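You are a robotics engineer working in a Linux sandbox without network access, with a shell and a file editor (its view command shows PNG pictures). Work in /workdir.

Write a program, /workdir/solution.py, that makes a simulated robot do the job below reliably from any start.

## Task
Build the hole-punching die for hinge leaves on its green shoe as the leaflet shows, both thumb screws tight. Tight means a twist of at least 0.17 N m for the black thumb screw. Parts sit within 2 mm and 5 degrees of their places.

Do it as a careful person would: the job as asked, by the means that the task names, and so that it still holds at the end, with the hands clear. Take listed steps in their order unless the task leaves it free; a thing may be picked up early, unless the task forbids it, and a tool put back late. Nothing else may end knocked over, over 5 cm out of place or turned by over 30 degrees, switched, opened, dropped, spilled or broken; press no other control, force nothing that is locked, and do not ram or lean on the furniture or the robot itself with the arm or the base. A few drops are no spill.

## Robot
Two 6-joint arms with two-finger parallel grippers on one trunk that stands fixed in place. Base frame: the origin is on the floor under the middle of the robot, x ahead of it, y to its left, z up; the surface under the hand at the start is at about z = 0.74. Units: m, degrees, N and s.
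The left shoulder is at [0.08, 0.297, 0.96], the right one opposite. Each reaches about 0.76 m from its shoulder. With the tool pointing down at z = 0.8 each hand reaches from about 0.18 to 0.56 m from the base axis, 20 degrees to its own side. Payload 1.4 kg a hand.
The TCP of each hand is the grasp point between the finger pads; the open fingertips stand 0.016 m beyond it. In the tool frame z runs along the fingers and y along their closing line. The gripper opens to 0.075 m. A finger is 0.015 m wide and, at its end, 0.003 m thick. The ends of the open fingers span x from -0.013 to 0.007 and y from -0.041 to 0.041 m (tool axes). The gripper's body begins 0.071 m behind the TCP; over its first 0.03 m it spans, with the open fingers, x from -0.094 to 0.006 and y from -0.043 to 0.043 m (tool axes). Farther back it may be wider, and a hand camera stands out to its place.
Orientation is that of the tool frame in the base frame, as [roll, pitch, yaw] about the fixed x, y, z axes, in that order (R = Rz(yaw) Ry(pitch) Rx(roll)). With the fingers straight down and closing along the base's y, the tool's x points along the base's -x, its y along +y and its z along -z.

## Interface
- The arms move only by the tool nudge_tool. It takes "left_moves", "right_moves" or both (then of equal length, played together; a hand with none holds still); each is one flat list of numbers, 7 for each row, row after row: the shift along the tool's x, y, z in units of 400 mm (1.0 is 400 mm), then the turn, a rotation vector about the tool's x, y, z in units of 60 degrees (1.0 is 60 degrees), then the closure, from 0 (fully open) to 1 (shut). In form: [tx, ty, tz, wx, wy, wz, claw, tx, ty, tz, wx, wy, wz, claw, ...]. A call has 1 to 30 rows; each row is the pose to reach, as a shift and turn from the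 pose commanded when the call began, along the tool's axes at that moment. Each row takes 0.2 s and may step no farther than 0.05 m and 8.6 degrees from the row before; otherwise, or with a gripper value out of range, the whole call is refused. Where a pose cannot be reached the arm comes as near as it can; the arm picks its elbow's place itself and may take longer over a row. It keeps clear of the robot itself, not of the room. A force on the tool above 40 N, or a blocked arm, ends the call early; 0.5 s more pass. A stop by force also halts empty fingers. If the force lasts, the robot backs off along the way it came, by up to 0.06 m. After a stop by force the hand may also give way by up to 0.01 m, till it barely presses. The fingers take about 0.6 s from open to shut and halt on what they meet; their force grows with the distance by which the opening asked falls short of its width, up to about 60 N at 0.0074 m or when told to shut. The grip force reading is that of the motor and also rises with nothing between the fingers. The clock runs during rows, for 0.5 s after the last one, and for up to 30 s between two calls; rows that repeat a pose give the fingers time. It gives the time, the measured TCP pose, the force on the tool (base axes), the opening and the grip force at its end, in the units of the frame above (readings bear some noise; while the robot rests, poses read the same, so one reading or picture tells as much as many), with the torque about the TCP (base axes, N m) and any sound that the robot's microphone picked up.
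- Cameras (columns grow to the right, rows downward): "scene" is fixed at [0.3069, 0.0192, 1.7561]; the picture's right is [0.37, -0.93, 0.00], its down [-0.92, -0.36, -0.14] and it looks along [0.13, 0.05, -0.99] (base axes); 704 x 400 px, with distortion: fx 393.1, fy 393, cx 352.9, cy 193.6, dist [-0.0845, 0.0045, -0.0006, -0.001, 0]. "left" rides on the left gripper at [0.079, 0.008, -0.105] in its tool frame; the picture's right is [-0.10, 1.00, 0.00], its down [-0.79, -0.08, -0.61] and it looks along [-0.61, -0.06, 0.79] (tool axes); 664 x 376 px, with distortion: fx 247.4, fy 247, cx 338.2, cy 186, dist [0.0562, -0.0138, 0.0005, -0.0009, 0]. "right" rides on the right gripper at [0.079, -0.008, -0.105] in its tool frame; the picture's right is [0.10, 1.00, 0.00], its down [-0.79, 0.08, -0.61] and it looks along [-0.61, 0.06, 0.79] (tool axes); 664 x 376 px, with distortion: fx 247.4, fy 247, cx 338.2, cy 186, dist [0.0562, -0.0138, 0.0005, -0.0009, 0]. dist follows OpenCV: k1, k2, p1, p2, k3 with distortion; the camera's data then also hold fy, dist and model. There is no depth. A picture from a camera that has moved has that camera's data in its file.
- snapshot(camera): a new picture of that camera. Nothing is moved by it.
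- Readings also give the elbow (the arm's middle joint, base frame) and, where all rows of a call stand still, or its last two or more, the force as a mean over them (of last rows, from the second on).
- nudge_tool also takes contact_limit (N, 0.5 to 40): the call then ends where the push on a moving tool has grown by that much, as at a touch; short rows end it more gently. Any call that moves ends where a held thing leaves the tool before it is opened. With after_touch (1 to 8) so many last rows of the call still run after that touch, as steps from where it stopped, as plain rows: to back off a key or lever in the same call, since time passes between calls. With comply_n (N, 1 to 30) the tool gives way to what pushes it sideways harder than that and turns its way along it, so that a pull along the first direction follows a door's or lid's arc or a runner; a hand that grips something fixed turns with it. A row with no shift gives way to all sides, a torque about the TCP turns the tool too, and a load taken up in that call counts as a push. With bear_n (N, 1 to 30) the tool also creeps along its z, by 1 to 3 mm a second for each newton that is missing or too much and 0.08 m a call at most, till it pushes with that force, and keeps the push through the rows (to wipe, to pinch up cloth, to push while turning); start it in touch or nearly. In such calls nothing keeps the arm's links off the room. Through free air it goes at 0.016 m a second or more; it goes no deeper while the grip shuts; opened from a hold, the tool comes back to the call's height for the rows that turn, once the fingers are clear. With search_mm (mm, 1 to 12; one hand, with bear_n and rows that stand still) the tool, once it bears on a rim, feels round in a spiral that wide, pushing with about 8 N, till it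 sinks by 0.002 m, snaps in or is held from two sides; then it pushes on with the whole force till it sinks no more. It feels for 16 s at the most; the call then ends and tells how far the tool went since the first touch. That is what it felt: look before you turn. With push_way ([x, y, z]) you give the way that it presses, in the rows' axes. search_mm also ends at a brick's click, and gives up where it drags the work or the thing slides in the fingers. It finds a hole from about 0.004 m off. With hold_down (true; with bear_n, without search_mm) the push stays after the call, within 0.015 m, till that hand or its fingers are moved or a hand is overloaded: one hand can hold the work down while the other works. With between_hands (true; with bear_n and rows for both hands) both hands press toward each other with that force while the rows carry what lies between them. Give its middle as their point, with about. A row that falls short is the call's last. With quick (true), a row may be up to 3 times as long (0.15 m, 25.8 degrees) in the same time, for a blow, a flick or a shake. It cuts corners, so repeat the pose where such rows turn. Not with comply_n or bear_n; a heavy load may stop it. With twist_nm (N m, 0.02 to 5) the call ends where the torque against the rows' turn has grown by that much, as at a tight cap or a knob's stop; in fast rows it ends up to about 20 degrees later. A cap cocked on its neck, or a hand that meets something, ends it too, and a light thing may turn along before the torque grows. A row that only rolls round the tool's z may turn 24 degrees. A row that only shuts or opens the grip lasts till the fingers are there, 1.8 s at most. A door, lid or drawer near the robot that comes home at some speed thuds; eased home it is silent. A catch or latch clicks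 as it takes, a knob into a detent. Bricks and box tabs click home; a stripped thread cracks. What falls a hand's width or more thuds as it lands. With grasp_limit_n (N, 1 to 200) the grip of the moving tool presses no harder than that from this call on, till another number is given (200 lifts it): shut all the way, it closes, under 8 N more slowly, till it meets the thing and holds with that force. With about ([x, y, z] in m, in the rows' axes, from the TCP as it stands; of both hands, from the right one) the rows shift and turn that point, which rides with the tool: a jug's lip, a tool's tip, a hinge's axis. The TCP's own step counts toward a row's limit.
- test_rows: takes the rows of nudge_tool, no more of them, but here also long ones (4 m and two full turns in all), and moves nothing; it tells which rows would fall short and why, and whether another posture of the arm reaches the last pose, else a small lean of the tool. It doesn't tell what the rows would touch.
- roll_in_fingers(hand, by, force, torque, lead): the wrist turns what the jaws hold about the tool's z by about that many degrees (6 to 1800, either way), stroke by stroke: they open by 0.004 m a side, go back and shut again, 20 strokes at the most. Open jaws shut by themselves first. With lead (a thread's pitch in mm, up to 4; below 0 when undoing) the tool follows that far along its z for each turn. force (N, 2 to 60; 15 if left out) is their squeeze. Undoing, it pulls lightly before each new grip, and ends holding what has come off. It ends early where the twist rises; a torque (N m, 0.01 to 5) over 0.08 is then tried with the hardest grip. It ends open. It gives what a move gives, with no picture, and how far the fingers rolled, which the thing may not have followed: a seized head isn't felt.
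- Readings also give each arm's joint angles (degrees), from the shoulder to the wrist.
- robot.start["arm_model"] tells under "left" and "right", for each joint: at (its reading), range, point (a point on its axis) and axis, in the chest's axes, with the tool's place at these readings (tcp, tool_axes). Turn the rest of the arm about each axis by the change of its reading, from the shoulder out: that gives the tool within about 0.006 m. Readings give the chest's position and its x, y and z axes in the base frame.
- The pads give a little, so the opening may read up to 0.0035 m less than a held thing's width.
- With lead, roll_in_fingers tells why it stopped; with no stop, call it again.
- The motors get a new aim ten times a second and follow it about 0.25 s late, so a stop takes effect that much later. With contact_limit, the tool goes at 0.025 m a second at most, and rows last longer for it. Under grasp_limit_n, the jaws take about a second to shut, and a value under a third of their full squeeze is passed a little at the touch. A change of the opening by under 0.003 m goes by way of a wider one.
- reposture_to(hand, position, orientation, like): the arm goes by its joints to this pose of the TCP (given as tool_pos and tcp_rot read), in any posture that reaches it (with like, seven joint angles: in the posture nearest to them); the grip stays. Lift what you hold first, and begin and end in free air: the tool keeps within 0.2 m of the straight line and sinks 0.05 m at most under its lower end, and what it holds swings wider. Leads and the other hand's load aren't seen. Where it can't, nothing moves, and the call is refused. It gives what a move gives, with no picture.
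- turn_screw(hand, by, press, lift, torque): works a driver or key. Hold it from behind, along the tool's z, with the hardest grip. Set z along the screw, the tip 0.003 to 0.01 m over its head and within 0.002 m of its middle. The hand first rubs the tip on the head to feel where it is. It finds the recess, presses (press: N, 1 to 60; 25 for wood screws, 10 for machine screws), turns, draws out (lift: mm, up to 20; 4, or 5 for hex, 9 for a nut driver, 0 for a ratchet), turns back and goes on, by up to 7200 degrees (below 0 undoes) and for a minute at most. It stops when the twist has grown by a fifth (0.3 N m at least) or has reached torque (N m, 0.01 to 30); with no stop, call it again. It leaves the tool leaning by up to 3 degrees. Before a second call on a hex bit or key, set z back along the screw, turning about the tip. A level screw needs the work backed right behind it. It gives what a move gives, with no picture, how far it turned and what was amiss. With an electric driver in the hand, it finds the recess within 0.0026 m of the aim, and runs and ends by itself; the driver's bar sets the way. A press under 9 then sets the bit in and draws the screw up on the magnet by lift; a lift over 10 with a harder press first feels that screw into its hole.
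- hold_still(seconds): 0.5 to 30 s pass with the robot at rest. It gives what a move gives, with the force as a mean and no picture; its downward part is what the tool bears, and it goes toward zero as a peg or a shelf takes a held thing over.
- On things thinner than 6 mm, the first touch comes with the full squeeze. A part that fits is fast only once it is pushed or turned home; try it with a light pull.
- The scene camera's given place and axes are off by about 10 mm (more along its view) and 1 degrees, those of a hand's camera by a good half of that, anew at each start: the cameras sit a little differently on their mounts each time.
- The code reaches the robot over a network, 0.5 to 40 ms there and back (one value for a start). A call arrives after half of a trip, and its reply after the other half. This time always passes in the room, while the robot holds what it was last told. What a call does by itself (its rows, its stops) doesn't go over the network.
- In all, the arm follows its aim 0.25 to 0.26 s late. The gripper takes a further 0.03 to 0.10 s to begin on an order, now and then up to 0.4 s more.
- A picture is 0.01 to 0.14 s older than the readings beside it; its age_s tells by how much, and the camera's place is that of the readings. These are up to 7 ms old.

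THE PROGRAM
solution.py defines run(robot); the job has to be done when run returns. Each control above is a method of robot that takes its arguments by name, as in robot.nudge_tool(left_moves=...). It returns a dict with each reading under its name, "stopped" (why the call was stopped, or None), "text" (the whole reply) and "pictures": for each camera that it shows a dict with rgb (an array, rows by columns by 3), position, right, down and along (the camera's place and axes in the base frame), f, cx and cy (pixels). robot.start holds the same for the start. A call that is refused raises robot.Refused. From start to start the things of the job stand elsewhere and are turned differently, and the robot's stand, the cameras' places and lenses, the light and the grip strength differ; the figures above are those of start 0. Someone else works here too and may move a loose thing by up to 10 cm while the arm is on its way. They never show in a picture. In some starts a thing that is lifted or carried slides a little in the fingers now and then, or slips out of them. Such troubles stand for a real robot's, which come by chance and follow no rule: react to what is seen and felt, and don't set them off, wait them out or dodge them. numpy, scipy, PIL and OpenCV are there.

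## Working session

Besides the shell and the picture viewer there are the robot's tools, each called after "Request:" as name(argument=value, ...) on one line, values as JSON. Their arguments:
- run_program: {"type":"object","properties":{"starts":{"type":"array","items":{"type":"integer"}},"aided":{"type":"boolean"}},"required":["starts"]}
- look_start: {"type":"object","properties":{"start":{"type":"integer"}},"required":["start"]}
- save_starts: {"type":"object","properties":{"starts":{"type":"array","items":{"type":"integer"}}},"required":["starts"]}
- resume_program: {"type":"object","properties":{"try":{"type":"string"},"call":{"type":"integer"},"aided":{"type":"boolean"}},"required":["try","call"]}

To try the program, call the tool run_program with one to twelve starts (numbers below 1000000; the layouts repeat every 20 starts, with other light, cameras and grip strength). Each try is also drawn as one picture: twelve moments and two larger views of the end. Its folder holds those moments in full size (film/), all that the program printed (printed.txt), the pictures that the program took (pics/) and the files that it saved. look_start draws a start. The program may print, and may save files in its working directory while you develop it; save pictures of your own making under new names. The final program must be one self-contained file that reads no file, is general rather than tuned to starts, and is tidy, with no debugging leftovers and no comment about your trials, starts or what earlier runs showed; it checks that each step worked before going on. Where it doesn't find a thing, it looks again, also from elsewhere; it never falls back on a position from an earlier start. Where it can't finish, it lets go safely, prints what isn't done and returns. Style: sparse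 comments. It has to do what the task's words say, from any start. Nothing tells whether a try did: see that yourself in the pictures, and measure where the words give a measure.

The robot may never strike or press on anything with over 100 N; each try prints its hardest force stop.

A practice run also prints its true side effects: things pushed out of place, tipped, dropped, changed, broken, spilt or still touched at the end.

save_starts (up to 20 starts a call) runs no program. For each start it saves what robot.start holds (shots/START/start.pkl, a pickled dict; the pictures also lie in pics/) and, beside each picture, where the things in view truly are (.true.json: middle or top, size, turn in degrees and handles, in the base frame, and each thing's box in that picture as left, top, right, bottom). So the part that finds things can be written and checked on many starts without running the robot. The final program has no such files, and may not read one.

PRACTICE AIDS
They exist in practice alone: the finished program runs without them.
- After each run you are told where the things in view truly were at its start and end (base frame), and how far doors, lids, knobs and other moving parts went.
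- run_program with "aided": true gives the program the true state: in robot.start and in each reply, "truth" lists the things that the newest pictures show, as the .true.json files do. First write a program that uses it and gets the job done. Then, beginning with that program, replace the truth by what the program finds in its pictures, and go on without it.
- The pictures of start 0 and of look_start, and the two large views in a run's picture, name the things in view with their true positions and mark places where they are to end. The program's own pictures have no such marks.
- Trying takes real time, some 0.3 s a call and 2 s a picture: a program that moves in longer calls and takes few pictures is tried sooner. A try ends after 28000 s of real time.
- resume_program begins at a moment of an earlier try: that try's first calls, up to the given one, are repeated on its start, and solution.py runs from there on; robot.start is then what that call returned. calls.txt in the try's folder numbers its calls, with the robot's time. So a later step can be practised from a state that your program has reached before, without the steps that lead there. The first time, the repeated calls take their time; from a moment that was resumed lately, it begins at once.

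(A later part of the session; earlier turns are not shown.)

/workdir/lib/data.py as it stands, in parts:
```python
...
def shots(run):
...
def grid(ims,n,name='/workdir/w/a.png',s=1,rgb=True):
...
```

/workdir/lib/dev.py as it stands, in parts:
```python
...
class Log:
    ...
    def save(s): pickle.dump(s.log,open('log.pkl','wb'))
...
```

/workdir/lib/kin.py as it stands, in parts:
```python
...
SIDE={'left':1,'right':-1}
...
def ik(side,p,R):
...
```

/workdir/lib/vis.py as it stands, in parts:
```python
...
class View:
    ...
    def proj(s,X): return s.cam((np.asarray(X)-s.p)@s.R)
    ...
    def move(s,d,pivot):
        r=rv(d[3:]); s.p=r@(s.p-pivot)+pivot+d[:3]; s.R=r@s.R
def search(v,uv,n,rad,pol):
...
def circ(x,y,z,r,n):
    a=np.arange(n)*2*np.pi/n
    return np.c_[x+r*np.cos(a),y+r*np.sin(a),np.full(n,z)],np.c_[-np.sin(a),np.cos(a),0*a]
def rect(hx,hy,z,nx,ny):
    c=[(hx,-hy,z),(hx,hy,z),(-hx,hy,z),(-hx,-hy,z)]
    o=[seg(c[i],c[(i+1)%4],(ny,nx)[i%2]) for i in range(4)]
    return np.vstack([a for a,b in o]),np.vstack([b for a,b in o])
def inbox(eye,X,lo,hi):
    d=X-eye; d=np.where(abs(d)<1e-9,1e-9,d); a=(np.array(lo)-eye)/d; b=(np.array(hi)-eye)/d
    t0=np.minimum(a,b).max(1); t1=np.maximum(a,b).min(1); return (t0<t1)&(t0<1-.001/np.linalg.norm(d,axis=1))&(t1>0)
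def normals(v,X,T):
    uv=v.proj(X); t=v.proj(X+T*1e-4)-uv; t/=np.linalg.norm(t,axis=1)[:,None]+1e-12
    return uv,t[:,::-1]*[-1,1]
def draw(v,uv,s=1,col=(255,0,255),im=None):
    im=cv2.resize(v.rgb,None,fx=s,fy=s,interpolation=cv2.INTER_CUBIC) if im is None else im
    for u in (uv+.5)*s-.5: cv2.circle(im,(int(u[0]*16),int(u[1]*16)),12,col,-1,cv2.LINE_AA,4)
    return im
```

View /workdir/w/a.png

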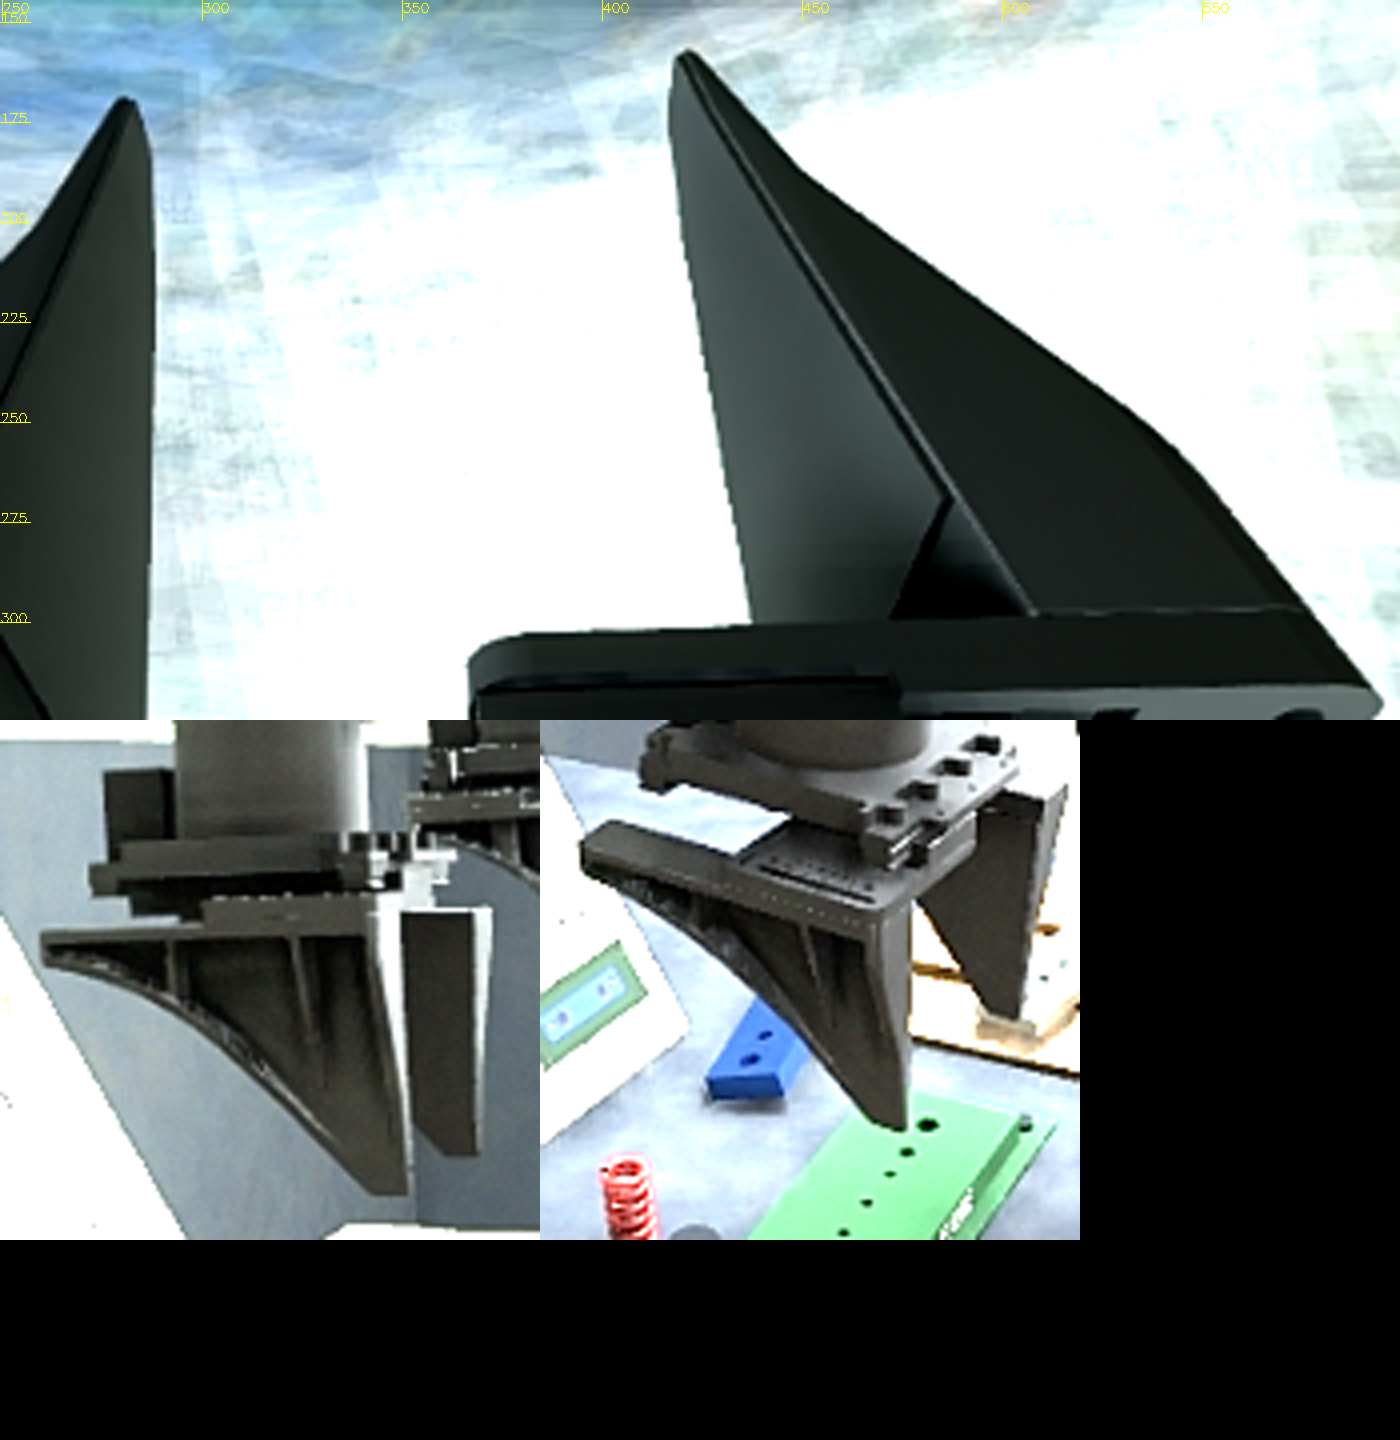

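```bash
cd /workdir; cat > w/finger.py <<'E'
import sys; sys.path.insert(0,'/workdir/lib')
from data import *; from vis import *
from scipy.optimize import least_squares
def nominal(side):
    s=SIDE[side]; al=np.array([-.6094,-.0597*s,.7906]); ri=np.array([-.0975*s,.9952,0]); al/=np.linalg.norm(al); ri-=al*(ri@al); ri/=np.linalg.norm(ri)
    return np.array([.079,.0076*s,-.1045]),np.c_[ri,np.cross(al,ri),al]
def verts(m):
    # inner slanted edge, end edge, outer near edge
    return np.array([[m[0],0,-.05],[m[1],0,-.03],[m[2],0,-.005],[m[3],0,.016],[.0045,0,.016],[.006,m[4],m[5]],[m[6],m[7],m[8]],[m[9],m[10],m[11]],[m[12],m[13],-.068]])
def outline(m,w):
    V=verts(m); X=[];T=[]
    for s in (1,-1):
        W=(V+[0,w/2,0])*[1,s,1]
        for i,n in ((0,5),(1,10),(2,10),(3,4),(4,1),(5,10),(6,16),(7,5)):
            x,t=seg(W[i],W[i+1],n); X.append(x); T.append(t)
    return np.vstack(X),np.vstack(T)
def coarse(v,uv,n,rad):
    g=cv2.GaussianBlur(v.img,(0,0),1.2); gx=cv2.Sobel(g,-1,1,0)/8; gy=cv2.Sobel(g,-1,0,1)/8
    k=np.arange(-rad,rad+1); D=np.stack(np.meshgrid(k,k),-1).reshape(-1,2)
    P=np.round(uv[None]+D[:,None]).astype(int); x=P[...,0].clip(0,v.w-1); y=P[...,1].clip(0,v.h-1)
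    e=np.linalg.norm(gx[y,x]*n[:,:1]+gy[y,x]*n[:,1:],axis=2); return D[np.minimum(e,10).mean(1).argmax()]
if __name__=='__main__':
    m=np.array([-.07,-.046,-.021,-.004,.002,.016,.006,.004,-.008,.006,.026,-.052,.006,.03])
    cams=[]; 
    for run in ('005_start0','005_start4','005_start13'):
        S=shots(run)
        for side in SIDE:
            s=[x for x in S if x['cam']==side]; pic=dict(s[0]['pic']); pic['rgb']=np.mean([x['pic']['rgb'] for x in s[6:]],0)
            cams.append((side,[(View(pic),s[6]['w'])]+[(View(x['pic']),x['w']) for x in s[1:5]]))
    def setc(v,side,d): v.p,v.R=nominal(side); v.move(d,v.p)
    D=np.zeros((6,6))
    for c,(side,vs) in enumerate(cams):
        v,w=vs[0]; setc(v,side,D[c]); X,T=outline(m,w); k=X[:,2]>-.02; sh=coarse(v,*normals(v,X[k],T[k]),30); D[c,:3]=-v.R@np.r_[sh/247*.135,0]
    for rad in (10,8,6,4,3,2,2,2):
        obs=[]
        for c,(side,vs) in enumerate(cams):
            for v,w in vs[:1 if rad>4 else 5]:
                setc(v,side,D[c]); X,T=outline(m,w); uv,n=normals(v,X,T); o,g=search(v,uv,n,rad,np.zeros(len(n)))
                k=(g>6)&(uv[:,1]<v.proj([[.006,0,-.066]])[0,1])
                if w<.04: k&=np.tile(np.arange(61)>=29,2)
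                obs.append((c,side,v,w,k,uv+n*o[:,None],n))
        def f(x):
            r=[]
            for c,side,v,w,k,mm,n in obs:
                setc(v,side,x[14+6*c:20+6*c]); r.append(((v.proj(outline(x[:14],w)[0])-mm)*n).sum(1)[k]*(2 if w>.07 else 1))
            return np.concatenate(r+[(x[14:].reshape(6,6)/[.004,.004,.004,.008,.008,.008]).ravel()*.3,(x[:14]-m)/.01])
        x=least_squares(f,np.r_[m,D.ravel()],loss='cauchy',f_scale=rad/5,x_scale=.01,max_nfev=12).x; m=x[:14]; D=x[14:].reshape(6,6); print(rad,np.median(abs(f(x))))
    print(verts(m)*1000); print(np.c_[D[:,:3]*1000,np.degrees(D[:,3:])]); np.save('w/finger.npy',m)
    ims=[]
    for c,j in ((0,0),(3,0),(4,2),(5,4)):
        side,vs=cams[c]; v,w=vs[j]; setc(v,side,D[c]); v.rgb=np.clip(v.rgb*1.5,0,255).astype(np.uint8); ims.append(draw(v,v.proj(outline(m,w)[0]),2)[260:660,300:1100])
    grid(ims,2)
E
python3 w/finger.py
```

```text
10 0.7047310263682394
8 0.24875676322733797
6 0.1777418721176055
4 0.4369105350109863
3 0.42957517219130176
2 0.3738452563673225
2 0.3674257913451599
2 0.35921690759308805
[[-51.1125   0.     -50.    ]
 [-37.4501   0.     -30.    ]
 [-22.5101   0.      -5.    ]
 [ -5.7684   0.      16.    ]
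 [  4.5      0.      16.    ]
 [  6.       2.1757  16.4878]
 [  5.7955   7.5066 -11.2751]
 [  7.985   26.2037 -61.5534]
 [  0.3376  34.098  -68.    ]]
[[  1.8161  -5.7084   3.8119   0.2127  -0.2007   0.3046]
 [ -8.248    0.529    3.5945  -0.439    0.1152   0.3757]
 [ -1.7663  -0.2592   0.3824  -1.9203  -0.0013  -2.1811]
 [ -3.8617  -2.6114   3.3292  -0.2151  -0.5071  -0.2358]
 [  0.967   -6.1112   3.2167   0.2521   0.376   -0.5916]
 [  7.4138   3.2228 -11.0273  -0.5128  -0.0653   0.0411]]
```

View /workdir/w/a.png

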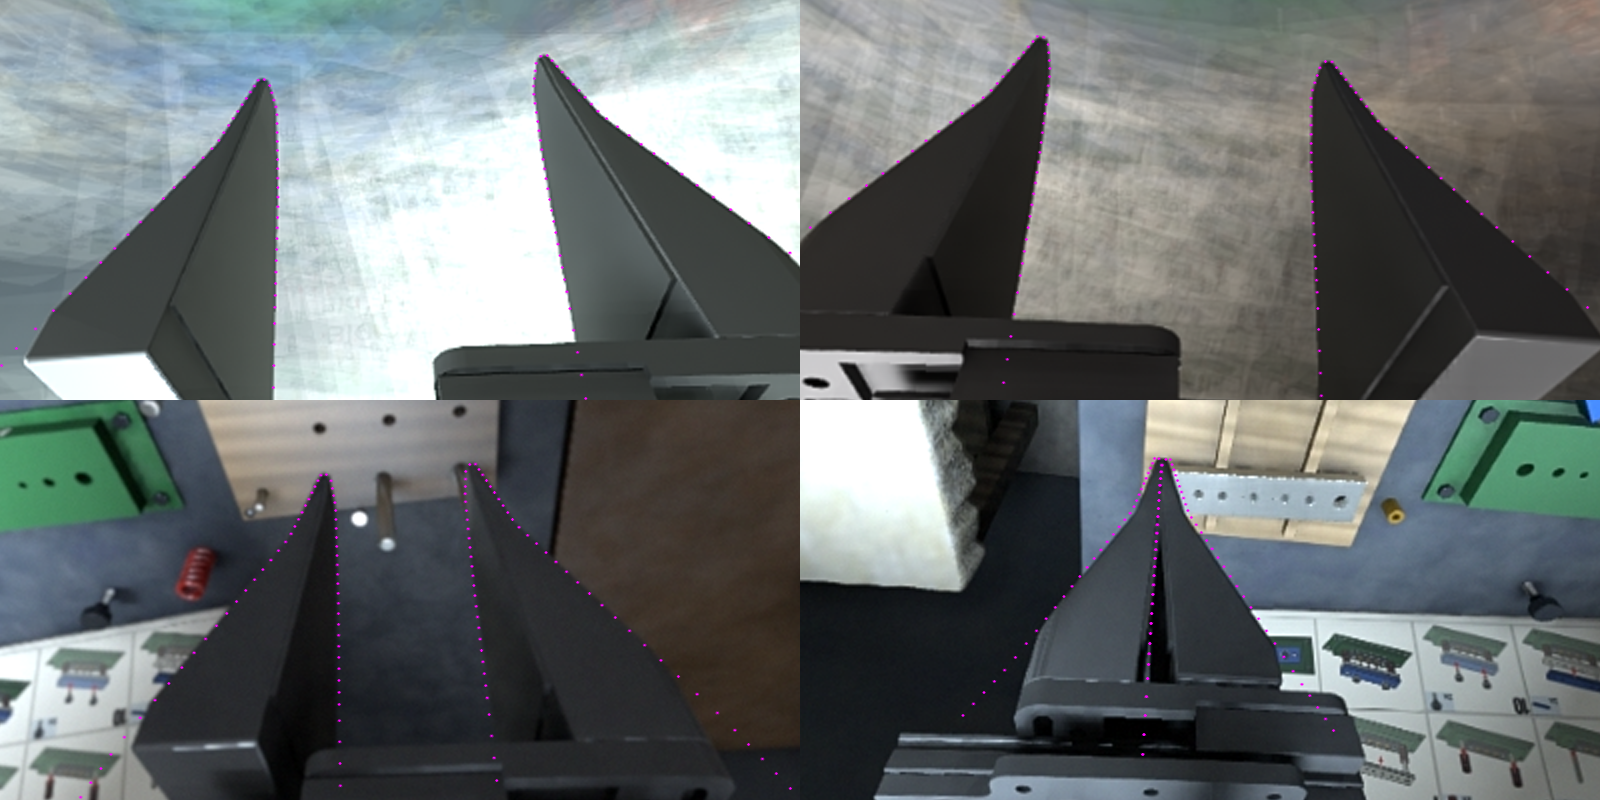

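```bash
cd /workdir; cat > w/t.py <<'E'
import sys; sys.path.insert(0,'/workdir/lib')
from data import *; from vis import *
S=shots('005_start0')
ims=[]
for i,x0 in ((1,395),(2,378),(3,361),(4,325),(5,325)):
    a=np.clip(S[i]['pic']['rgb'][150:215,x0:x0+(60 if i<4 else 52)]*1.7,0,255).astype(np.uint8); ims.append(cv2.resize(a,None,fx=5,fy=5,interpolation=cv2.INTER_CUBIC))
for i,x0 in ((1,250),(2,267),(3,284)):
    a=np.clip(S[i]['pic']['rgb'][150:215,x0:x0+60]*1.7,0,255).astype(np.uint8); ims.append(cv2.resize(a,None,fx=5,fy=5,interpolation=cv2.INTER_CUBIC))
grid(ims,5)
E
python3 w/t.py
```

```text
(no output)
```

View /workdir/w/a.png

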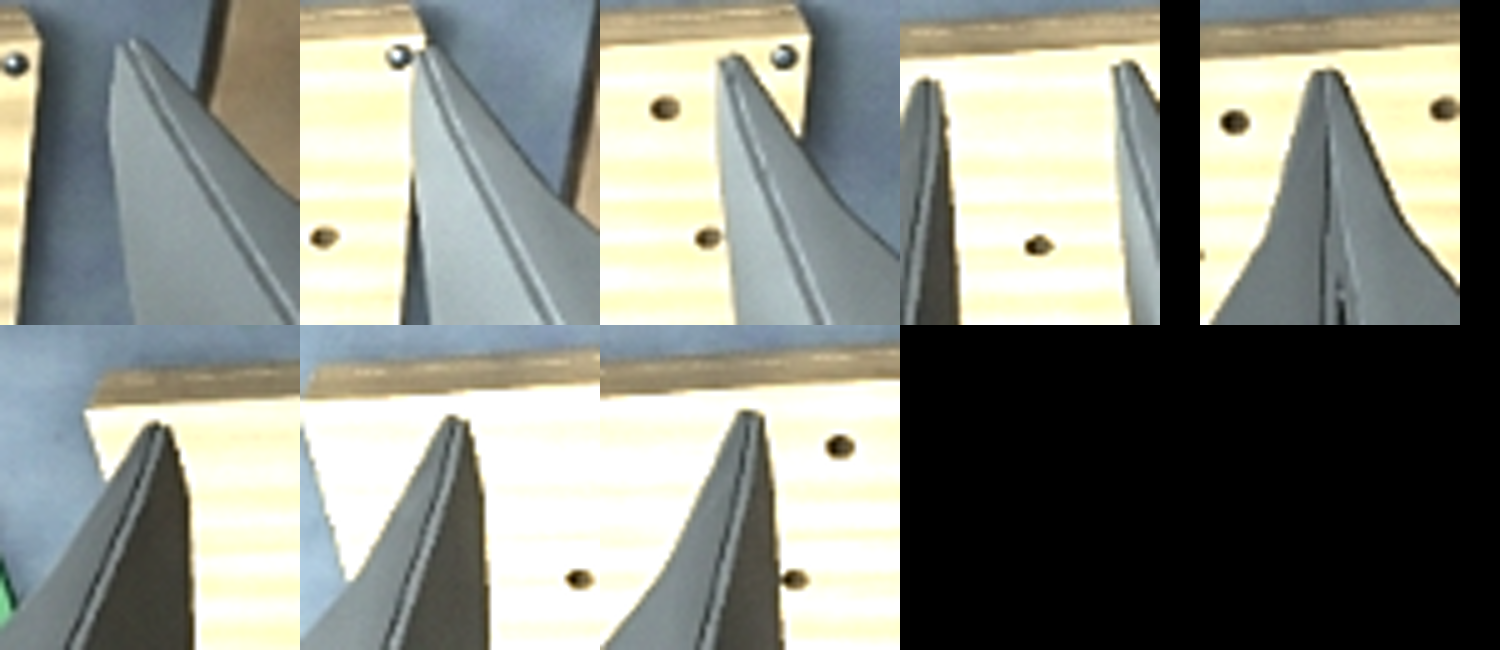

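```bash
cd /workdir; cat > w/finger2.py <<'E'
import sys; sys.path.insert(0,'/workdir/lib'); sys.path.insert(0,'/workdir/w')
from finger import *
from scipy.sparse import lil_matrix
def verts(m):
    return np.array([[m[0],m[12],-.04],[m[1],m[12]/2,-.015],[m[2],0,.016],[m[13],0,.016],[.006,.0003,.016],[.006,m[3],.016],[m[4],m[5],m[6]],[m[7],m[8],-.045]])+[0,m[9],0]
def outline(m,w):
    V=verts(m); X=[];T=[]
    for s in (1,-1):
        W=(V+[0,w/2,0])*[1,s,1]
        for i,n in ((0,8),(1,10),(2,4),(4,2),(5,10),(6,14)):
            x,t=seg(W[i],W[i+1],n); X.append(x); T.append(t)
    return np.vstack(X),np.vstack(T)
m=np.array([-.045,-.028,-.0057,.003,.006,.0075,-.011,.006,.020,0,0,0,0,.0045])
cams=[]
for run in ('005_start0','005_start4','005_start13'):
    S=shots(run)
    for side in SIDE:
        s=[x for x in S if x['cam']==side]; pic=dict(s[0]['pic']); pic['rgb']=np.mean([x['pic']['rgb'] for x in s[6:]],0)
        cams.append((side,[(View(pic),s[6]['w'])]+[(View(x['pic']),x['w']) for x in s[1:4]]))
for i in range(20):
    if i in (0,4,13): continue
    s=pickle.load(open(f'shots/{i}/start.pkl','rb'))
    for side in SIDE: cams.append((side,[(View(s['pictures'][side]),s[side+'_grip_width'])]))
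def setc(v,side,d): v.p,v.R=nominal(side); v.move(d,v.p)
N=len(cams); D=np.zeros((N,6))
for c,(side,vs) in enumerate(cams):
    v,w=vs[0]; best=[]
    for dz in (-.008,-.004,0,.004,.008):
        d=np.r_[nominal(side)[1][:,2]*dz,0,0,0]; setc(v,side,d); X,T=outline(m,w); k=X[:,2]>-.015; sh=coarse(v,*normals(v,X[k],T[k]),30); d[:3]+=-v.R@np.r_[sh/247*.135,0]
        setc(v,side,d); uv,n=normals(v,X[k],T[k]); best.append((np.minimum(search(v,uv,n,1,np.zeros(len(n)))[1],15).mean(),d))
    D[c]=max(best,key=lambda b:b[0])[1]
for it,rad in enumerate((8,6,5,4,3,3,2,2,2,2)):
    A=[];b=[]; st=[]
    for c,(side,vs) in enumerate(cams):
        for j,(v,w) in enumerate(vs):
            setc(v,side,D[c]); X,T=outline(m,w); uv,n=normals(v,X,T); o,g=search(v,uv,n,rad,np.zeros(len(n)))
            W=np.sqrt((g>6)/(1+(o/(rad/6))**2))*(3 if len(vs)>1 else 1)/.4
            J=np.zeros((len(X),14+6*N))
            for i in range(14): J[:,i]=((v.proj(outline(m+np.eye(14)[i]*1e-5,w)[0])-uv)*n).sum(1)/1e-5
            for i in range(6): setc(v,side,D[c]+np.eye(6)[i]*1e-5); J[:,14+6*c+i]=((v.proj(X)-uv)*n).sum(1)/1e-5
            A.append(J*W[:,None]); b.append(o*W); st.append(np.median(abs(o)))
    s=np.r_[np.full(14,.002 if it>1 else 1e-5),np.tile([.004]*3+[.007]*3,N)]
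    A.append(np.diag(1/s)); b.append(np.r_[np.zeros(14),-D.ravel()]/s)
    x=np.linalg.lstsq(np.vstack(A),np.concatenate(b),rcond=None)[0]; m=m+x[:14]; D+=x[14:].reshape(N,6); print(rad,np.median(st),np.max(st))
print(verts(m)*1000); E=np.c_[D[:,:3]*1000,np.degrees(D[:,3:])]; print(E[:6],E.mean(0),E.std(0),abs(E).max(0)); print(np.round(st,2))
E
python3 w/finger2.py
```

```text
8 0.9068032987415791 4.083874091506004
6 0.39557887986302376 3.007935528177768
5 0.2889597415924072 2.1582382172346115
4 0.21100054681301117 1.602686546742916
3 0.1866554655134678 0.9685942232608795
3 0.1847211830317974 0.8631517626345158
2 0.1787097193300724 0.7763962522149086
2 0.1775386780500412 0.7394871339201927
2 0.17484363168478012 0.7343012169003487
2 0.181214090436697 0.768302284181118
[[-54.7662   2.3371 -40.    ]
 [-34.142    1.108  -15.    ]
 [ -7.0309  -0.1211  16.    ]
 [  4.5116  -0.1211  16.    ]
 [  6.       0.1789  16.    ]
 [  6.       2.6629  16.    ]
 [  5.5616   7.7661 -10.471 ]
 [  5.6486  22.0672 -45.    ]]
[[  1.5854  -6.8972   4.0301  -0.056    0.0383  -0.0984]
 [ -8.9082  -0.5145   3.5816  -0.7401   0.5657   0.0886]
 [ -2.8423  -3.5602  -1.3394  -3.0377   0.7416  -2.8203]
 [ -4.1738  -2.2534   3.527   -0.2247  -0.1792   0.0226]
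 [  0.7466  -6.176    3.3002   0.2196   0.6008  -0.6237]
 [  7.36     3.6782 -10.9262  -0.4671   0.0971   0.248 ]] [-0.008  -0.9452  0.569  -0.2476  0.0563 -0.1771] [4.0431 3.0341 4.5627 0.5668 0.3861 0.4965] [10.5198  8.5089 10.9262  3.0377  0.8715  2.8203]
[0.09 0.15 0.14 0.24 0.11 0.23 0.22 0.24 0.54 0.58 0.59 0.77 0.13 0.24 0.11 0.13 0.17 0.25 0.2  0.3  0.1  0.09 0.13 0.12 0.12 0.16 0.48 0.13 0.11 0.18 0.18 0.09 0.41
 0.21 0.19 0.11 0.2  0.12 0.16 0.19 0.1  0.19 0.13 0.17 0.13 0.32 0.14 0.32 0.25 0.2  0.11 0.11 0.41 0.19 0.3  0.11 0.18 0.4 ]
```

```bash
cd /workdir; cat > w/shoe.py <<'E'
import sys; sys.path.insert(0,'/workdir/lib'); sys.path.insert(0,'/workdir/w')
from finger import *
MOUNT={('005_start0','left'):[1.5854,-6.8972,4.0301],('005_start0','right'):[-8.9082,-0.5145,3.5816],('005_start4','left'):[-2.8,0,-1.3],('005_start4','right'):[-4.1738,-2.2534,3.527],('005_start13','left'):[0.7466,-6.176,3.3002],('005_start13','right'):[7.36,3.6782,-10.9262]}
def model(m):
    a,b,c,ra,rb,rc,hx,hy,fx,fy,z,zf=m
    o=[circ(0,y,z,r,n) for y,r,n in [(-a,ra,20),(-b,rb,14),(-c,rc,10),(0,rc,10),(c,rc,10),(b,rb,14),(a,ra,20)]]
    pol=np.r_[np.ones(98),np.zeros(200+100)]
    o+=[rect(hx,hy,z,14,36),rect(fx,fy,zf,14,36),rect(hx,hy,zf,14,36)]
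    return np.vstack([x for x,t in o]),np.vstack([t for x,t in o]),pol
def fmask(v,side,mt):
    w=View.__new__(View); w.__dict__.update(v.__dict__); w.p,w.R=nominal(side); w.p=w.p+np.array(mt)/1000
    M=np.zeros((v.h,v.w),np.uint8)
    for s in (1,-1):
        P=np.array([[-.07,0,-.06],[-.007,0,.016],[.006,0,.016],[.006,.003,.016],[.006,.008,-.01],[.006,.03,-.06],[.006,.03,-.09],[-.07,0,-.09]])+[0,.0375,0]
        cv2.fillPoly(M,[np.int32(w.proj(P*[1,s,1]))],1)
    M[285:]=1
    return cv2.dilate(M,np.ones((11,11),np.uint8))
def vis(v,X,m,o,M):
    uv=v.proj(X+o); k=(uv[:,0]>4)&(uv[:,0]<v.w-5)&(uv[:,1]>4)&(uv[:,1]<v.h-5); u=uv.astype(int); k&=M[u[:,1].clip(0,v.h-1),u[:,0].clip(0,v.w-1)]==0
    return k&~inbox(v.p-o,X,[-m[6],-m[7],.74],[m[6],m[7],m[10]])
def coarse2(v,uv,n,rad):
    g=cv2.GaussianBlur(v.img,(0,0),1.5); gx=cv2.Sobel(g,-1,1,0)/8; gy=cv2.Sobel(g,-1,0,1)/8
    k=np.arange(-rad,rad+1,2); D=np.stack(np.meshgrid(k,k),-1).reshape(-1,2); best=(0,)
    c=uv.mean(0)
    for a in (-4,-2,0,2,4):
      for sc in (.95,1,1.05):
        r=rv([0,0,np.radians(a)])[:2,:2]*sc; u=(uv-c)@r.T+c
        P=np.round(u[None]+D[:,None]).astype(int); x=P[...,0].clip(0,v.w-1); y=P[...,1].clip(0,v.h-1)
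        e=np.minimum(np.linalg.norm(gx[y,x]*n[:,:1]+gy[y,x]*n[:,1:],axis=2),6).mean(1)
        if e.max()>best[0]: best=(e.max(),u+D[e.argmax()])
    return best[1]
m=np.array([.0726,.0467,.0263,.0065,.0043,.003,.040,.099,.05,.125,.763,.745])
V=[]
for run,o in (('005_start0',[.505,.025,0]),('005_start4',[.555,-.075,0]),('005_start13',[.405,.025,0])):
    S=shots(run); o=np.array(o)
    for side in SIDE:
        for x in [x for x in S if x['cam']==side][6:]:
            v=View(x['pic']); cp,cR=nominal(side); mt=MOUNT[run,side]; v.p=x['p']+x['R']@(cp+np.array(mt)/1000); v.R=x['R']@cR
            v.M=fmask(v,side,mt); v.o=o; v.x=x; v.run=run; v.side=side; v.p0,v.R0=v.p.copy(),v.R.copy(); V.append(v)
def jac(v,X,n,piv):
    uv=v.proj(X); g=np.stack([((v.proj(X+e*1e-5)-uv)*n).sum(1)/1e-5 for e in np.eye(3)],1)
    return g,-np.c_[g,np.cross(X-piv,g)]
sig=np.array([.01]*3+[.07]*3)
for v in V:
    X,T,pol=model(m); k=vis(v,X,m,v.o,v.M); k[298:]=0; X=X[k]+v.o; uv,n=normals(v,X,T[k]); u=coarse2(v,uv,n,36)
    for _ in range(3):
        J=np.vstack([jac(v,X,np.tile(e,(len(X),1)),v.x['p'])[1] for e in np.eye(2)])/30; r=(u-v.proj(X)).T.ravel()/30
        v.move(np.linalg.solve(J.T@J+np.diag(sig**-2),J.T@r),v.x['p'])
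for it,rad in enumerate((8,6,5,4,3,3,3,2,2,2,2)):
    H=np.zeros((12,12)); b=np.zeros(12); keep=[]
    for v in V:
        X,T,pol=model(m); k=vis(v,X,m,v.o,v.M); Xw=X[k]+v.o; uv,n=normals(v,Xw,T[k]); 
        sg=np.sign(((v.proj(Xw+np.cross(T[k],[0,0,1])*1e-4)-uv)*n).sum(1))
        o,g=search(v,uv,n,rad,pol[k]*sg); W=np.sqrt((g>4)/(1+(o/(rad/5))**2))/.5
        G,J=jac(v,Xw,n,v.x['p']); Jm=np.stack([((model(m+e*1e-6)[0]-X)[k]*G).sum(1)/1e-6 for e in np.eye(12)],1)*W[:,None]; J=J*W[:,None]; r=o*W
        Hi=np.linalg.inv(J.T@J+np.diag(sig**-2)); v.q=np.mean((g>4)&(abs(o)<.7)); v.C=Hi; v.uv=uv; v.o_=o
        if v.q>.4: H+=Jm.T@Jm-Jm.T@J@Hi@J.T@Jm; b+=Jm.T@r-Jm.T@J@Hi@J.T@r
        keep.append((Hi@J.T@r,Hi@J.T@Jm))
    s=np.full(12,.002 if it>1 else 1e-6); s[[9,11]]=1e-7; dm=np.linalg.solve(H+np.diag(s**-2),b); m=m+dm
    for v,(a,B) in zip(V,keep): v.move(a-B@dm,v.x['p'])
    print(rad,m*1000,np.median([v.q for v in V]))
print(np.round(sorted(v.q for v in V),2)[:20])
pickle.dump([dict(run=v.run,side=v.side,p=v.p,R=v.R,p0=v.p0,R0=v.R0,C=v.C,qual=v.q,x={k:v.x[k] for k in 'pRqf'}) for v in V],open('w/campose.pkl','wb'))
grid([draw(v,v.uv,2)[:560,200:1100] for v in (V[3],V[60],V[80],V[130])],2,s=.85)
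E
time python3 w/shoe.py
```

```text
8 [ 72.6     46.6993  26.2998   6.4966   4.298    2.9979  40.0004  98.9997  50.     125.     762.9989 745.    ] 0.3794829280275117
6 [ 72.5998  46.6977  26.2995   6.4894   4.2941   2.9935  40.0008  98.9986  50.0001 125.     762.9958 745.    ] 0.7272727272727273
5 [ 72.2619  46.1856  26.102    5.9608   3.9274   2.6575  39.9769  98.4383  49.9414 125.     762.4048 745.    ] 0.809000893388922
4 [ 72.2035  46.1322  26.0784   5.9434   3.9175   2.6406  39.9983  98.3393  49.9688 125.     762.2656 745.    ] 0.9071739826189714
3 [ 72.1981  46.1254  26.0764   5.9436   3.918    2.6412  40.0188  98.3259  49.9992 125.     762.2179 745.    ] 0.9289352919219199
3 [ 72.1997  46.1255  26.0761   5.9447   3.9186   2.6415  40.0282  98.3246  50.0171 125.     762.198  745.    ] 0.9302773807846374
3 [ 72.2047  46.1265  26.0746   5.9444   3.9186   2.6412  40.0315  98.3293  50.0253 125.     762.1851 745.    ] 0.9300120048019207
2 [ 72.2069  46.1281  26.0776   5.9491   3.9208   2.6442  40.0476  98.3291  50.0487 125.     762.1655 745.    ] 0.9419447253117628
2 [ 72.2093  46.1296  26.0784   5.9503   3.9217   2.6453  40.0549  98.3319  50.061  125.     762.1555 745.    ] 0.9423949641340945
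2 [ 72.2095  46.1291  26.0789   5.9509   3.9218   2.6454  40.0566  98.3329  50.0653 125.     762.1513 745.    ] 0.945020067507431
2 [ 72.2099  46.1292  26.0793   5.9513   3.922    2.6455  40.0576  98.3334  50.0692 125.     762.1496 745.    ] 0.9437561619882062
[0.31 0.35 0.36 0.46 0.47 0.5  0.55 0.58 0.58 0.74 0.83 0.85 0.85 0.87 0.87 0.88 0.88 0.88 0.88 0.88]
real	2m57.520s
user	2m39.778s
sys	0m14.352s
```

View /workdir/w/a.png

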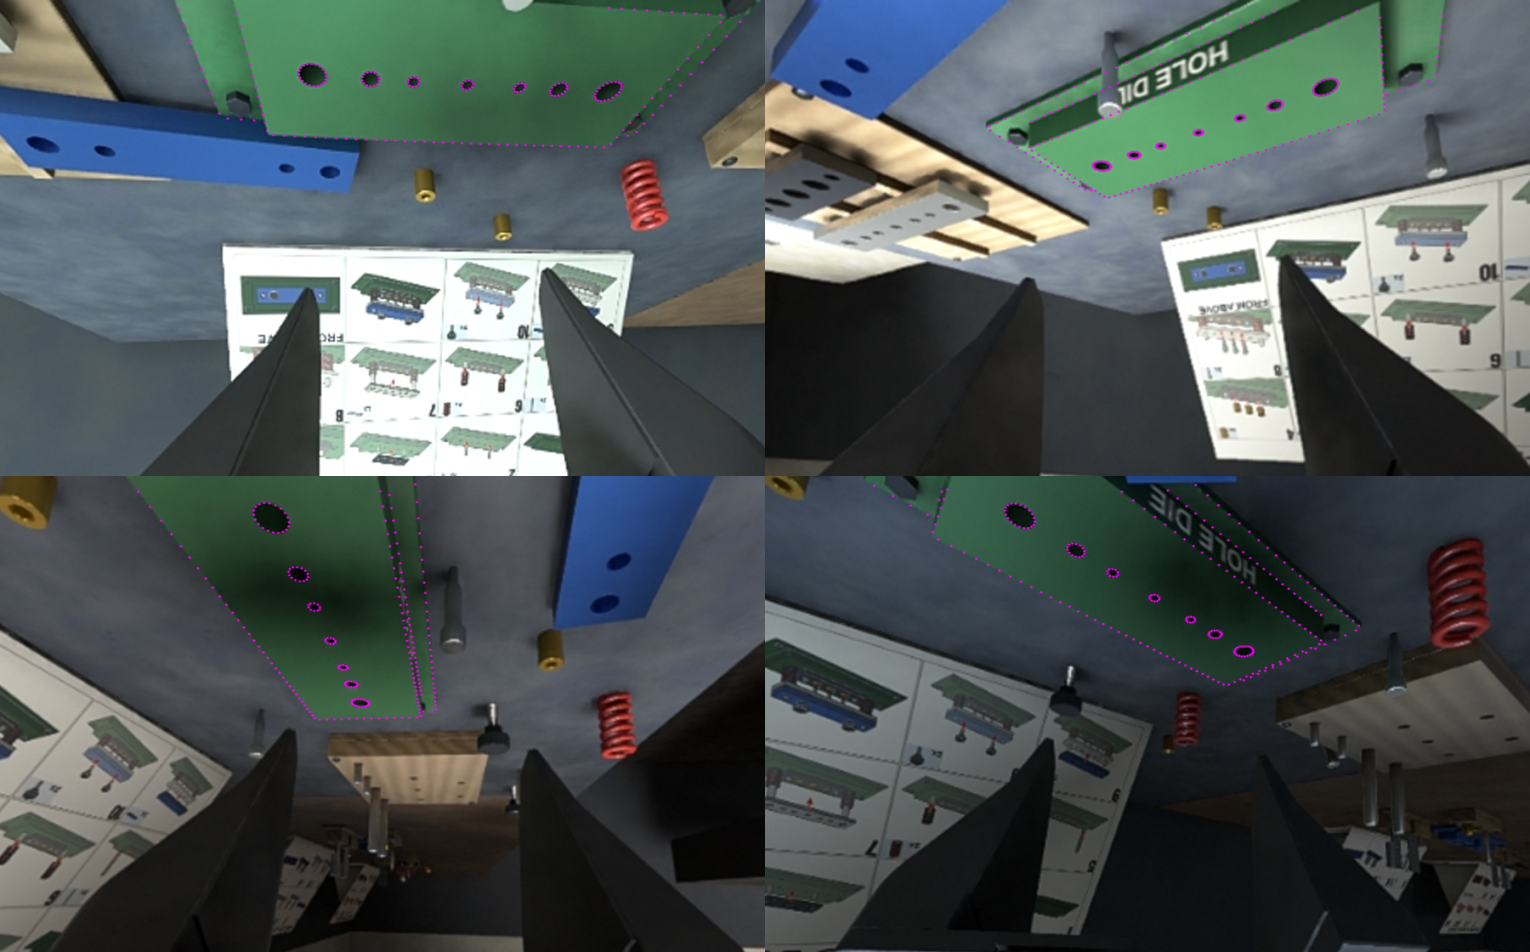

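```bash
cd /workdir
cat > w/err.py <<'E'
import os; os.environ['OMP_NUM_THREADS']='1'
import sys; sys.path.insert(0,'/workdir/lib'); sys.path.insert(0,'/workdir/w')
from finger import *
D=pickle.load(open('w/campose.pkl','rb'))
for run,side in (('005_start0','left'),('005_start13','right')):
    d=[x for x in D if x['run']==run and x['side']==side]; print(run,side); last=None
    for x in d:
        r=x['R']@x['R0'].T; p=r@(x['x']['p']-x['p0'])+x['p']; R=r@x['x']['R']; q0=ik(side,x['x']['p'],x['x']['R']); q=ik(side,p,R)
        if x['qual']>.8 and q is not None: print(np.round(q0).astype(int),np.round((p-x['x']['p'])*1000,1),np.round(Rot.from_matrix(r).as_rotvec(degrees=True),1),'dq',np.round(q-q0,2),''.join('+' if a>0 else '-' for a in (q0-last if last is not None else q0)))
        last=q0
E
python3 w/err.py
```

```text
005_start0 left
[ 23  36  70  57  81 -27] [-1.4  5.9  0.1] [0.9 1.2 1.6] dq [-0.43  0.61 -1.18  1.88  0.71  0.99] +++++-
[ 23  20 106  21  78 -18] [-1.2  5.4 -2.7] [0.7 1.7 1.3] dq [-0.47  0.65 -0.95  1.97  0.49  0.71] --+--+
[27 44 55 62 88 -4] [-0.3  5.   0.2] [0.9 1.4 1.4] dq [-0.43  1.55 -2.97  3.08  0.48  0.91] ++-+++
[ 44  42  71  44 119  49] [ 1.1  5.  -2.6] [0.9 0.8 1.2] dq [-0.39  0.97 -1.38  1.96  0.42  0.75] +-+-++
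[29 29 99 18 85 -8] [-1.7  4.2 -3.8] [0.8 1.5 1.2] dq [-0.24  0.7  -0.84  1.82  0.51  0.77] --+---
[37 47 49 63 99 23] [ 0.8  4.8 -1.4] [1.  1.  1.4] dq [-0.38  1.59 -2.77  2.77  0.53  0.86] ++-+++
[ 32  46  62  53  81 -22] [-1.   4.5 -2.1] [1.4 1.7 1.2] dq [-0.25  1.65 -2.73  3.11  0.57  0.85] --+---
[ 32  44  67  55 101  43] [ 0.6  4.6 -0.9] [0.9 1.1 1.3] dq [-0.44  1.19 -1.99  2.39  0.35  0.84] +-++++
[ 39  23 113   4 104  16] [ 0.2  6.3 -4.6] [0.7 1.2 1.3] dq [-0.58  0.56 -0.41  1.38  0.31  0.64] +-+-+-
[ 48  36  88  30 125  51] [ 1.7  5.7 -3.1] [1.  0.3 1.1] dq [-0.42  0.62 -0.49  1.1   0.65  0.5 ] ++-+++
[ 42  48  47  69 104  41] [-0.3  2.9 -1.5] [1.1 0.6 1.1] dq [-0.03  1.31 -2.17  2.27  0.74  0.97] -+-+--
[ 27  15 119   9  91   1] [-1.7  3.9 -3.1] [0.4 1.5 1. ] dq [-0.39  0.56 -0.68  1.69  0.16  0.69] --+---
[ 27  26  91  34  73 -29] [-0.6  5.5 -2.1] [0.9 1.5 1.5] dq [-0.43  0.6  -0.94  1.78  0.62  0.91] ++-+--
[33 46 63 52 98 24] [ 0.3  5.4 -1.3] [0.8 1.1 1.3] dq [-0.46  0.95 -1.6   2.1   0.39  0.76] ++-+++
[30 46 64 50 95 11] [-1.3  3.3 -1.2] [1.  1.3 1.3] dq [-0.14  1.18 -2.05  2.55  0.6   0.99] --+---
[31 47 62 50 98 21] [ 0.   5.1 -1.1] [0.8 1.2 1.3] dq [-0.44  1.11 -2.    2.43  0.35  0.78] ++-+++
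[ 25  23 103  30  72 -33] [-1.6  4.2 -2.8] [1.  1.6 1.2] dq [-0.28  0.8  -0.95  1.78  0.56  0.78] --+---
[ 35  35  84  40 104  34] [ 0.5  5.6 -0.9] [0.8 1.  1.3] dq [-0.54  0.65 -1.13  1.9   0.31  0.7 ] ++-+++
[28 44 57 61 89 -3] [-1.4  3.1  0.1] [1.  1.2 1.2] dq [-0.12  1.19 -2.25  2.55  0.6   0.99] -+-+--
[33 32 92 31 96 13] [-0.3  6.3 -2.6] [0.8 1.3 1.3] dq [-0.61  0.73 -0.93  1.83  0.23  0.61] +-+-++
[37 38 81 35 95  9] [ 0.7  6.6 -2. ] [1.1 1.1 1.5] dq [-0.54  0.7  -1.08  1.93  0.6   0.77] ++-+--
[ 14  32  90  32  54 -52] [-1.1  3.5 -2.5] [0.7 2.1 1.2] dq [-0.26  0.96 -1.54  2.21  0.5   0.97] --+---
[ 32  36  72  54 102  36] [ 0.4  4.5 -0.3] [0.9 1.  1.4] dq [-0.39  1.03 -1.8   2.3   0.47  0.92] ++-+++
[ 26  16 116  10  74 -18] [-1.6  3.9 -3.8] [0.8 1.8 1.1] dq [-0.27  0.66 -0.83  1.92  0.48  0.76] --+---
005_start13 right
[ 53  35  84  47 109  52] [-1.1 -0.8  0.7] [-0.3 -0.6  0.5] dq [ 0.31 -0.51  0.75 -0.49  0.65 -0.35] ++++++
[48 35 76 54 95 16] [-1.7  0.2  0.9] [-0.6 -0.3  0.5] dq [ 0.44 -0.05 -0.13  0.38  0.6  -0.2 ] ---+--
[ 51  26 100  32 103  29] [-1.1 -1.7  0.4] [-0.5 -0.4  0.3] dq [ 0.23 -0.36  0.47 -0.06  0.57 -0.36] +-+-++
[ 40  27 100  30  96  12] [-1.2 -2.3  1.7] [-0.6 -0.3  0.1] dq [ 0.11 -0.5   0.34  0.29  0.56 -0.26] -++---
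[ 31  11 123  14  63 -35] [-1.  -2.8  0.5] [-0.7 -0.1  0.4] dq [-0.08 -0.27 -0.16  1.13  0.33 -0.82] --+---
[42 55 46 72 94 39] [ 1.1 -0.4  1. ] [-0.3 -0.3  0.4] dq [ 0.03  0.21 -0.62  0.34  0.35 -0.4 ] ++-+++
[42 37 73 60 97 34] [-0.5 -0.2  1.3] [-0.6 -0.3  0. ] dq [ 0.28  0.04 -0.37  0.53  0.69  0.13] --+-+-
[ 52  43  61  64 107  56] [-1.2  0.6  1.1] [-0.2 -0.6  0.6] dq [ 0.37 -0.43  0.54 -0.42  0.54 -0.36] ++-+++
[40 52 55 59 92  5] [-1.6 -0.3  0.2] [-0.1 -0.7  0.4] dq [ 0.27 -1.07  1.94 -1.32  0.45 -0.3 ] -+----
[ 35   6 127   6  80 -11] [-2.7 -2.2  0.9] [-0.7 -0.3  0.3] dq [ 0.25 -0.7   0.36  0.66  0.56 -0.5 ] --+---
[ 48  14 120   8  98  10] [-1.9 -2.8  1. ] [-0.5 -0.5  0.3] dq [ 0.16 -0.76  0.75 -0.02  0.42 -0.55] ++-+++
[48 25 93 41 99 22] [-0.7 -1.3  1.7] [-0.4 -0.3  0.2] dq [ 0.16 -0.33  0.09  0.3   0.49 -0.24] ++-+++
[ 49  39  77  44 103  33] [-0.4 -1.3  1. ] [-0.4 -0.4  0.4] dq [ 0.12 -0.31  0.31 -0.01  0.44 -0.43] ++-+++
[ 35   4 124  17  65 -30] [-1.3 -2.7  2. ] [-1.   0.1  0.2] dq [ 0.06 -0.32 -0.64  1.86  0.54 -0.55] --+---
[ 29  15 112  21  64 -37] [-3.5 -1.6 -0.4] [-0.6 -1.2  0.4] dq [ 0.46 -1.18  1.65 -0.98  0.94 -0.57] -+-+--
[ 48  26 101  30 110  40] [-1.1 -1.2  1.6] [-0.4 -0.7  0.3] dq [ 0.29 -0.6   0.67 -0.35  0.66 -0.34] ++-+++
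[38 50 48 71 91  5] [1.7 1.3 1.9] [-0.6  0.5  0.4] dq [ 0.04  2.33 -4.69  3.13  0.06 -0.34] -+-+--
[ 36  38  83  37  71 -38] [-2.  -1.3 -0.8] [-0.7 -0.5  0.4] dq [ 0.31 -0.38  0.7  -0.13  0.77 -0.45] --+---
[ 45  36  72  63  83 -34] [ 2.4 -1.4  2.4] [-0.8  0.7  0.5] dq [-0.31  1.39 -2.79  2.61 -0.05 -0.81] +--+++
[ 39   2 124  16  90   1] [-3.4 -1.   1. ] [-0.5 -0.4  0.6] dq [ 0.44 -0.82  0.62  0.15  0.38 -0.56] --+-++
[48 31 91 40 92  9] [-0.5 -1.9  1.7] [-0.4 -0.4  0.3] dq [ 0.11 -0.43  0.25  0.22  0.51 -0.34] ++-+++
[ 44  30  89  50  86 -20] [-1.1 -1.   1.6] [-0.8 -0.1  0.5] dq [ 0.29 -0.01 -0.36  0.84  0.59 -0.34] ---+--
[ 49  32  84  48 106  45] [-0.8 -0.9  1.3] [-0.3 -0.6  0.4] dq [ 0.24 -0.5   0.56 -0.3   0.58 -0.34] ++--++
[ 38   9 133  -4  76 -15] [-2.5 -2.8  0.6] [-0.7 -0.3  0.3] dq [ 0.17 -0.75  0.46  0.66  0.47 -0.6 ] --+---
```

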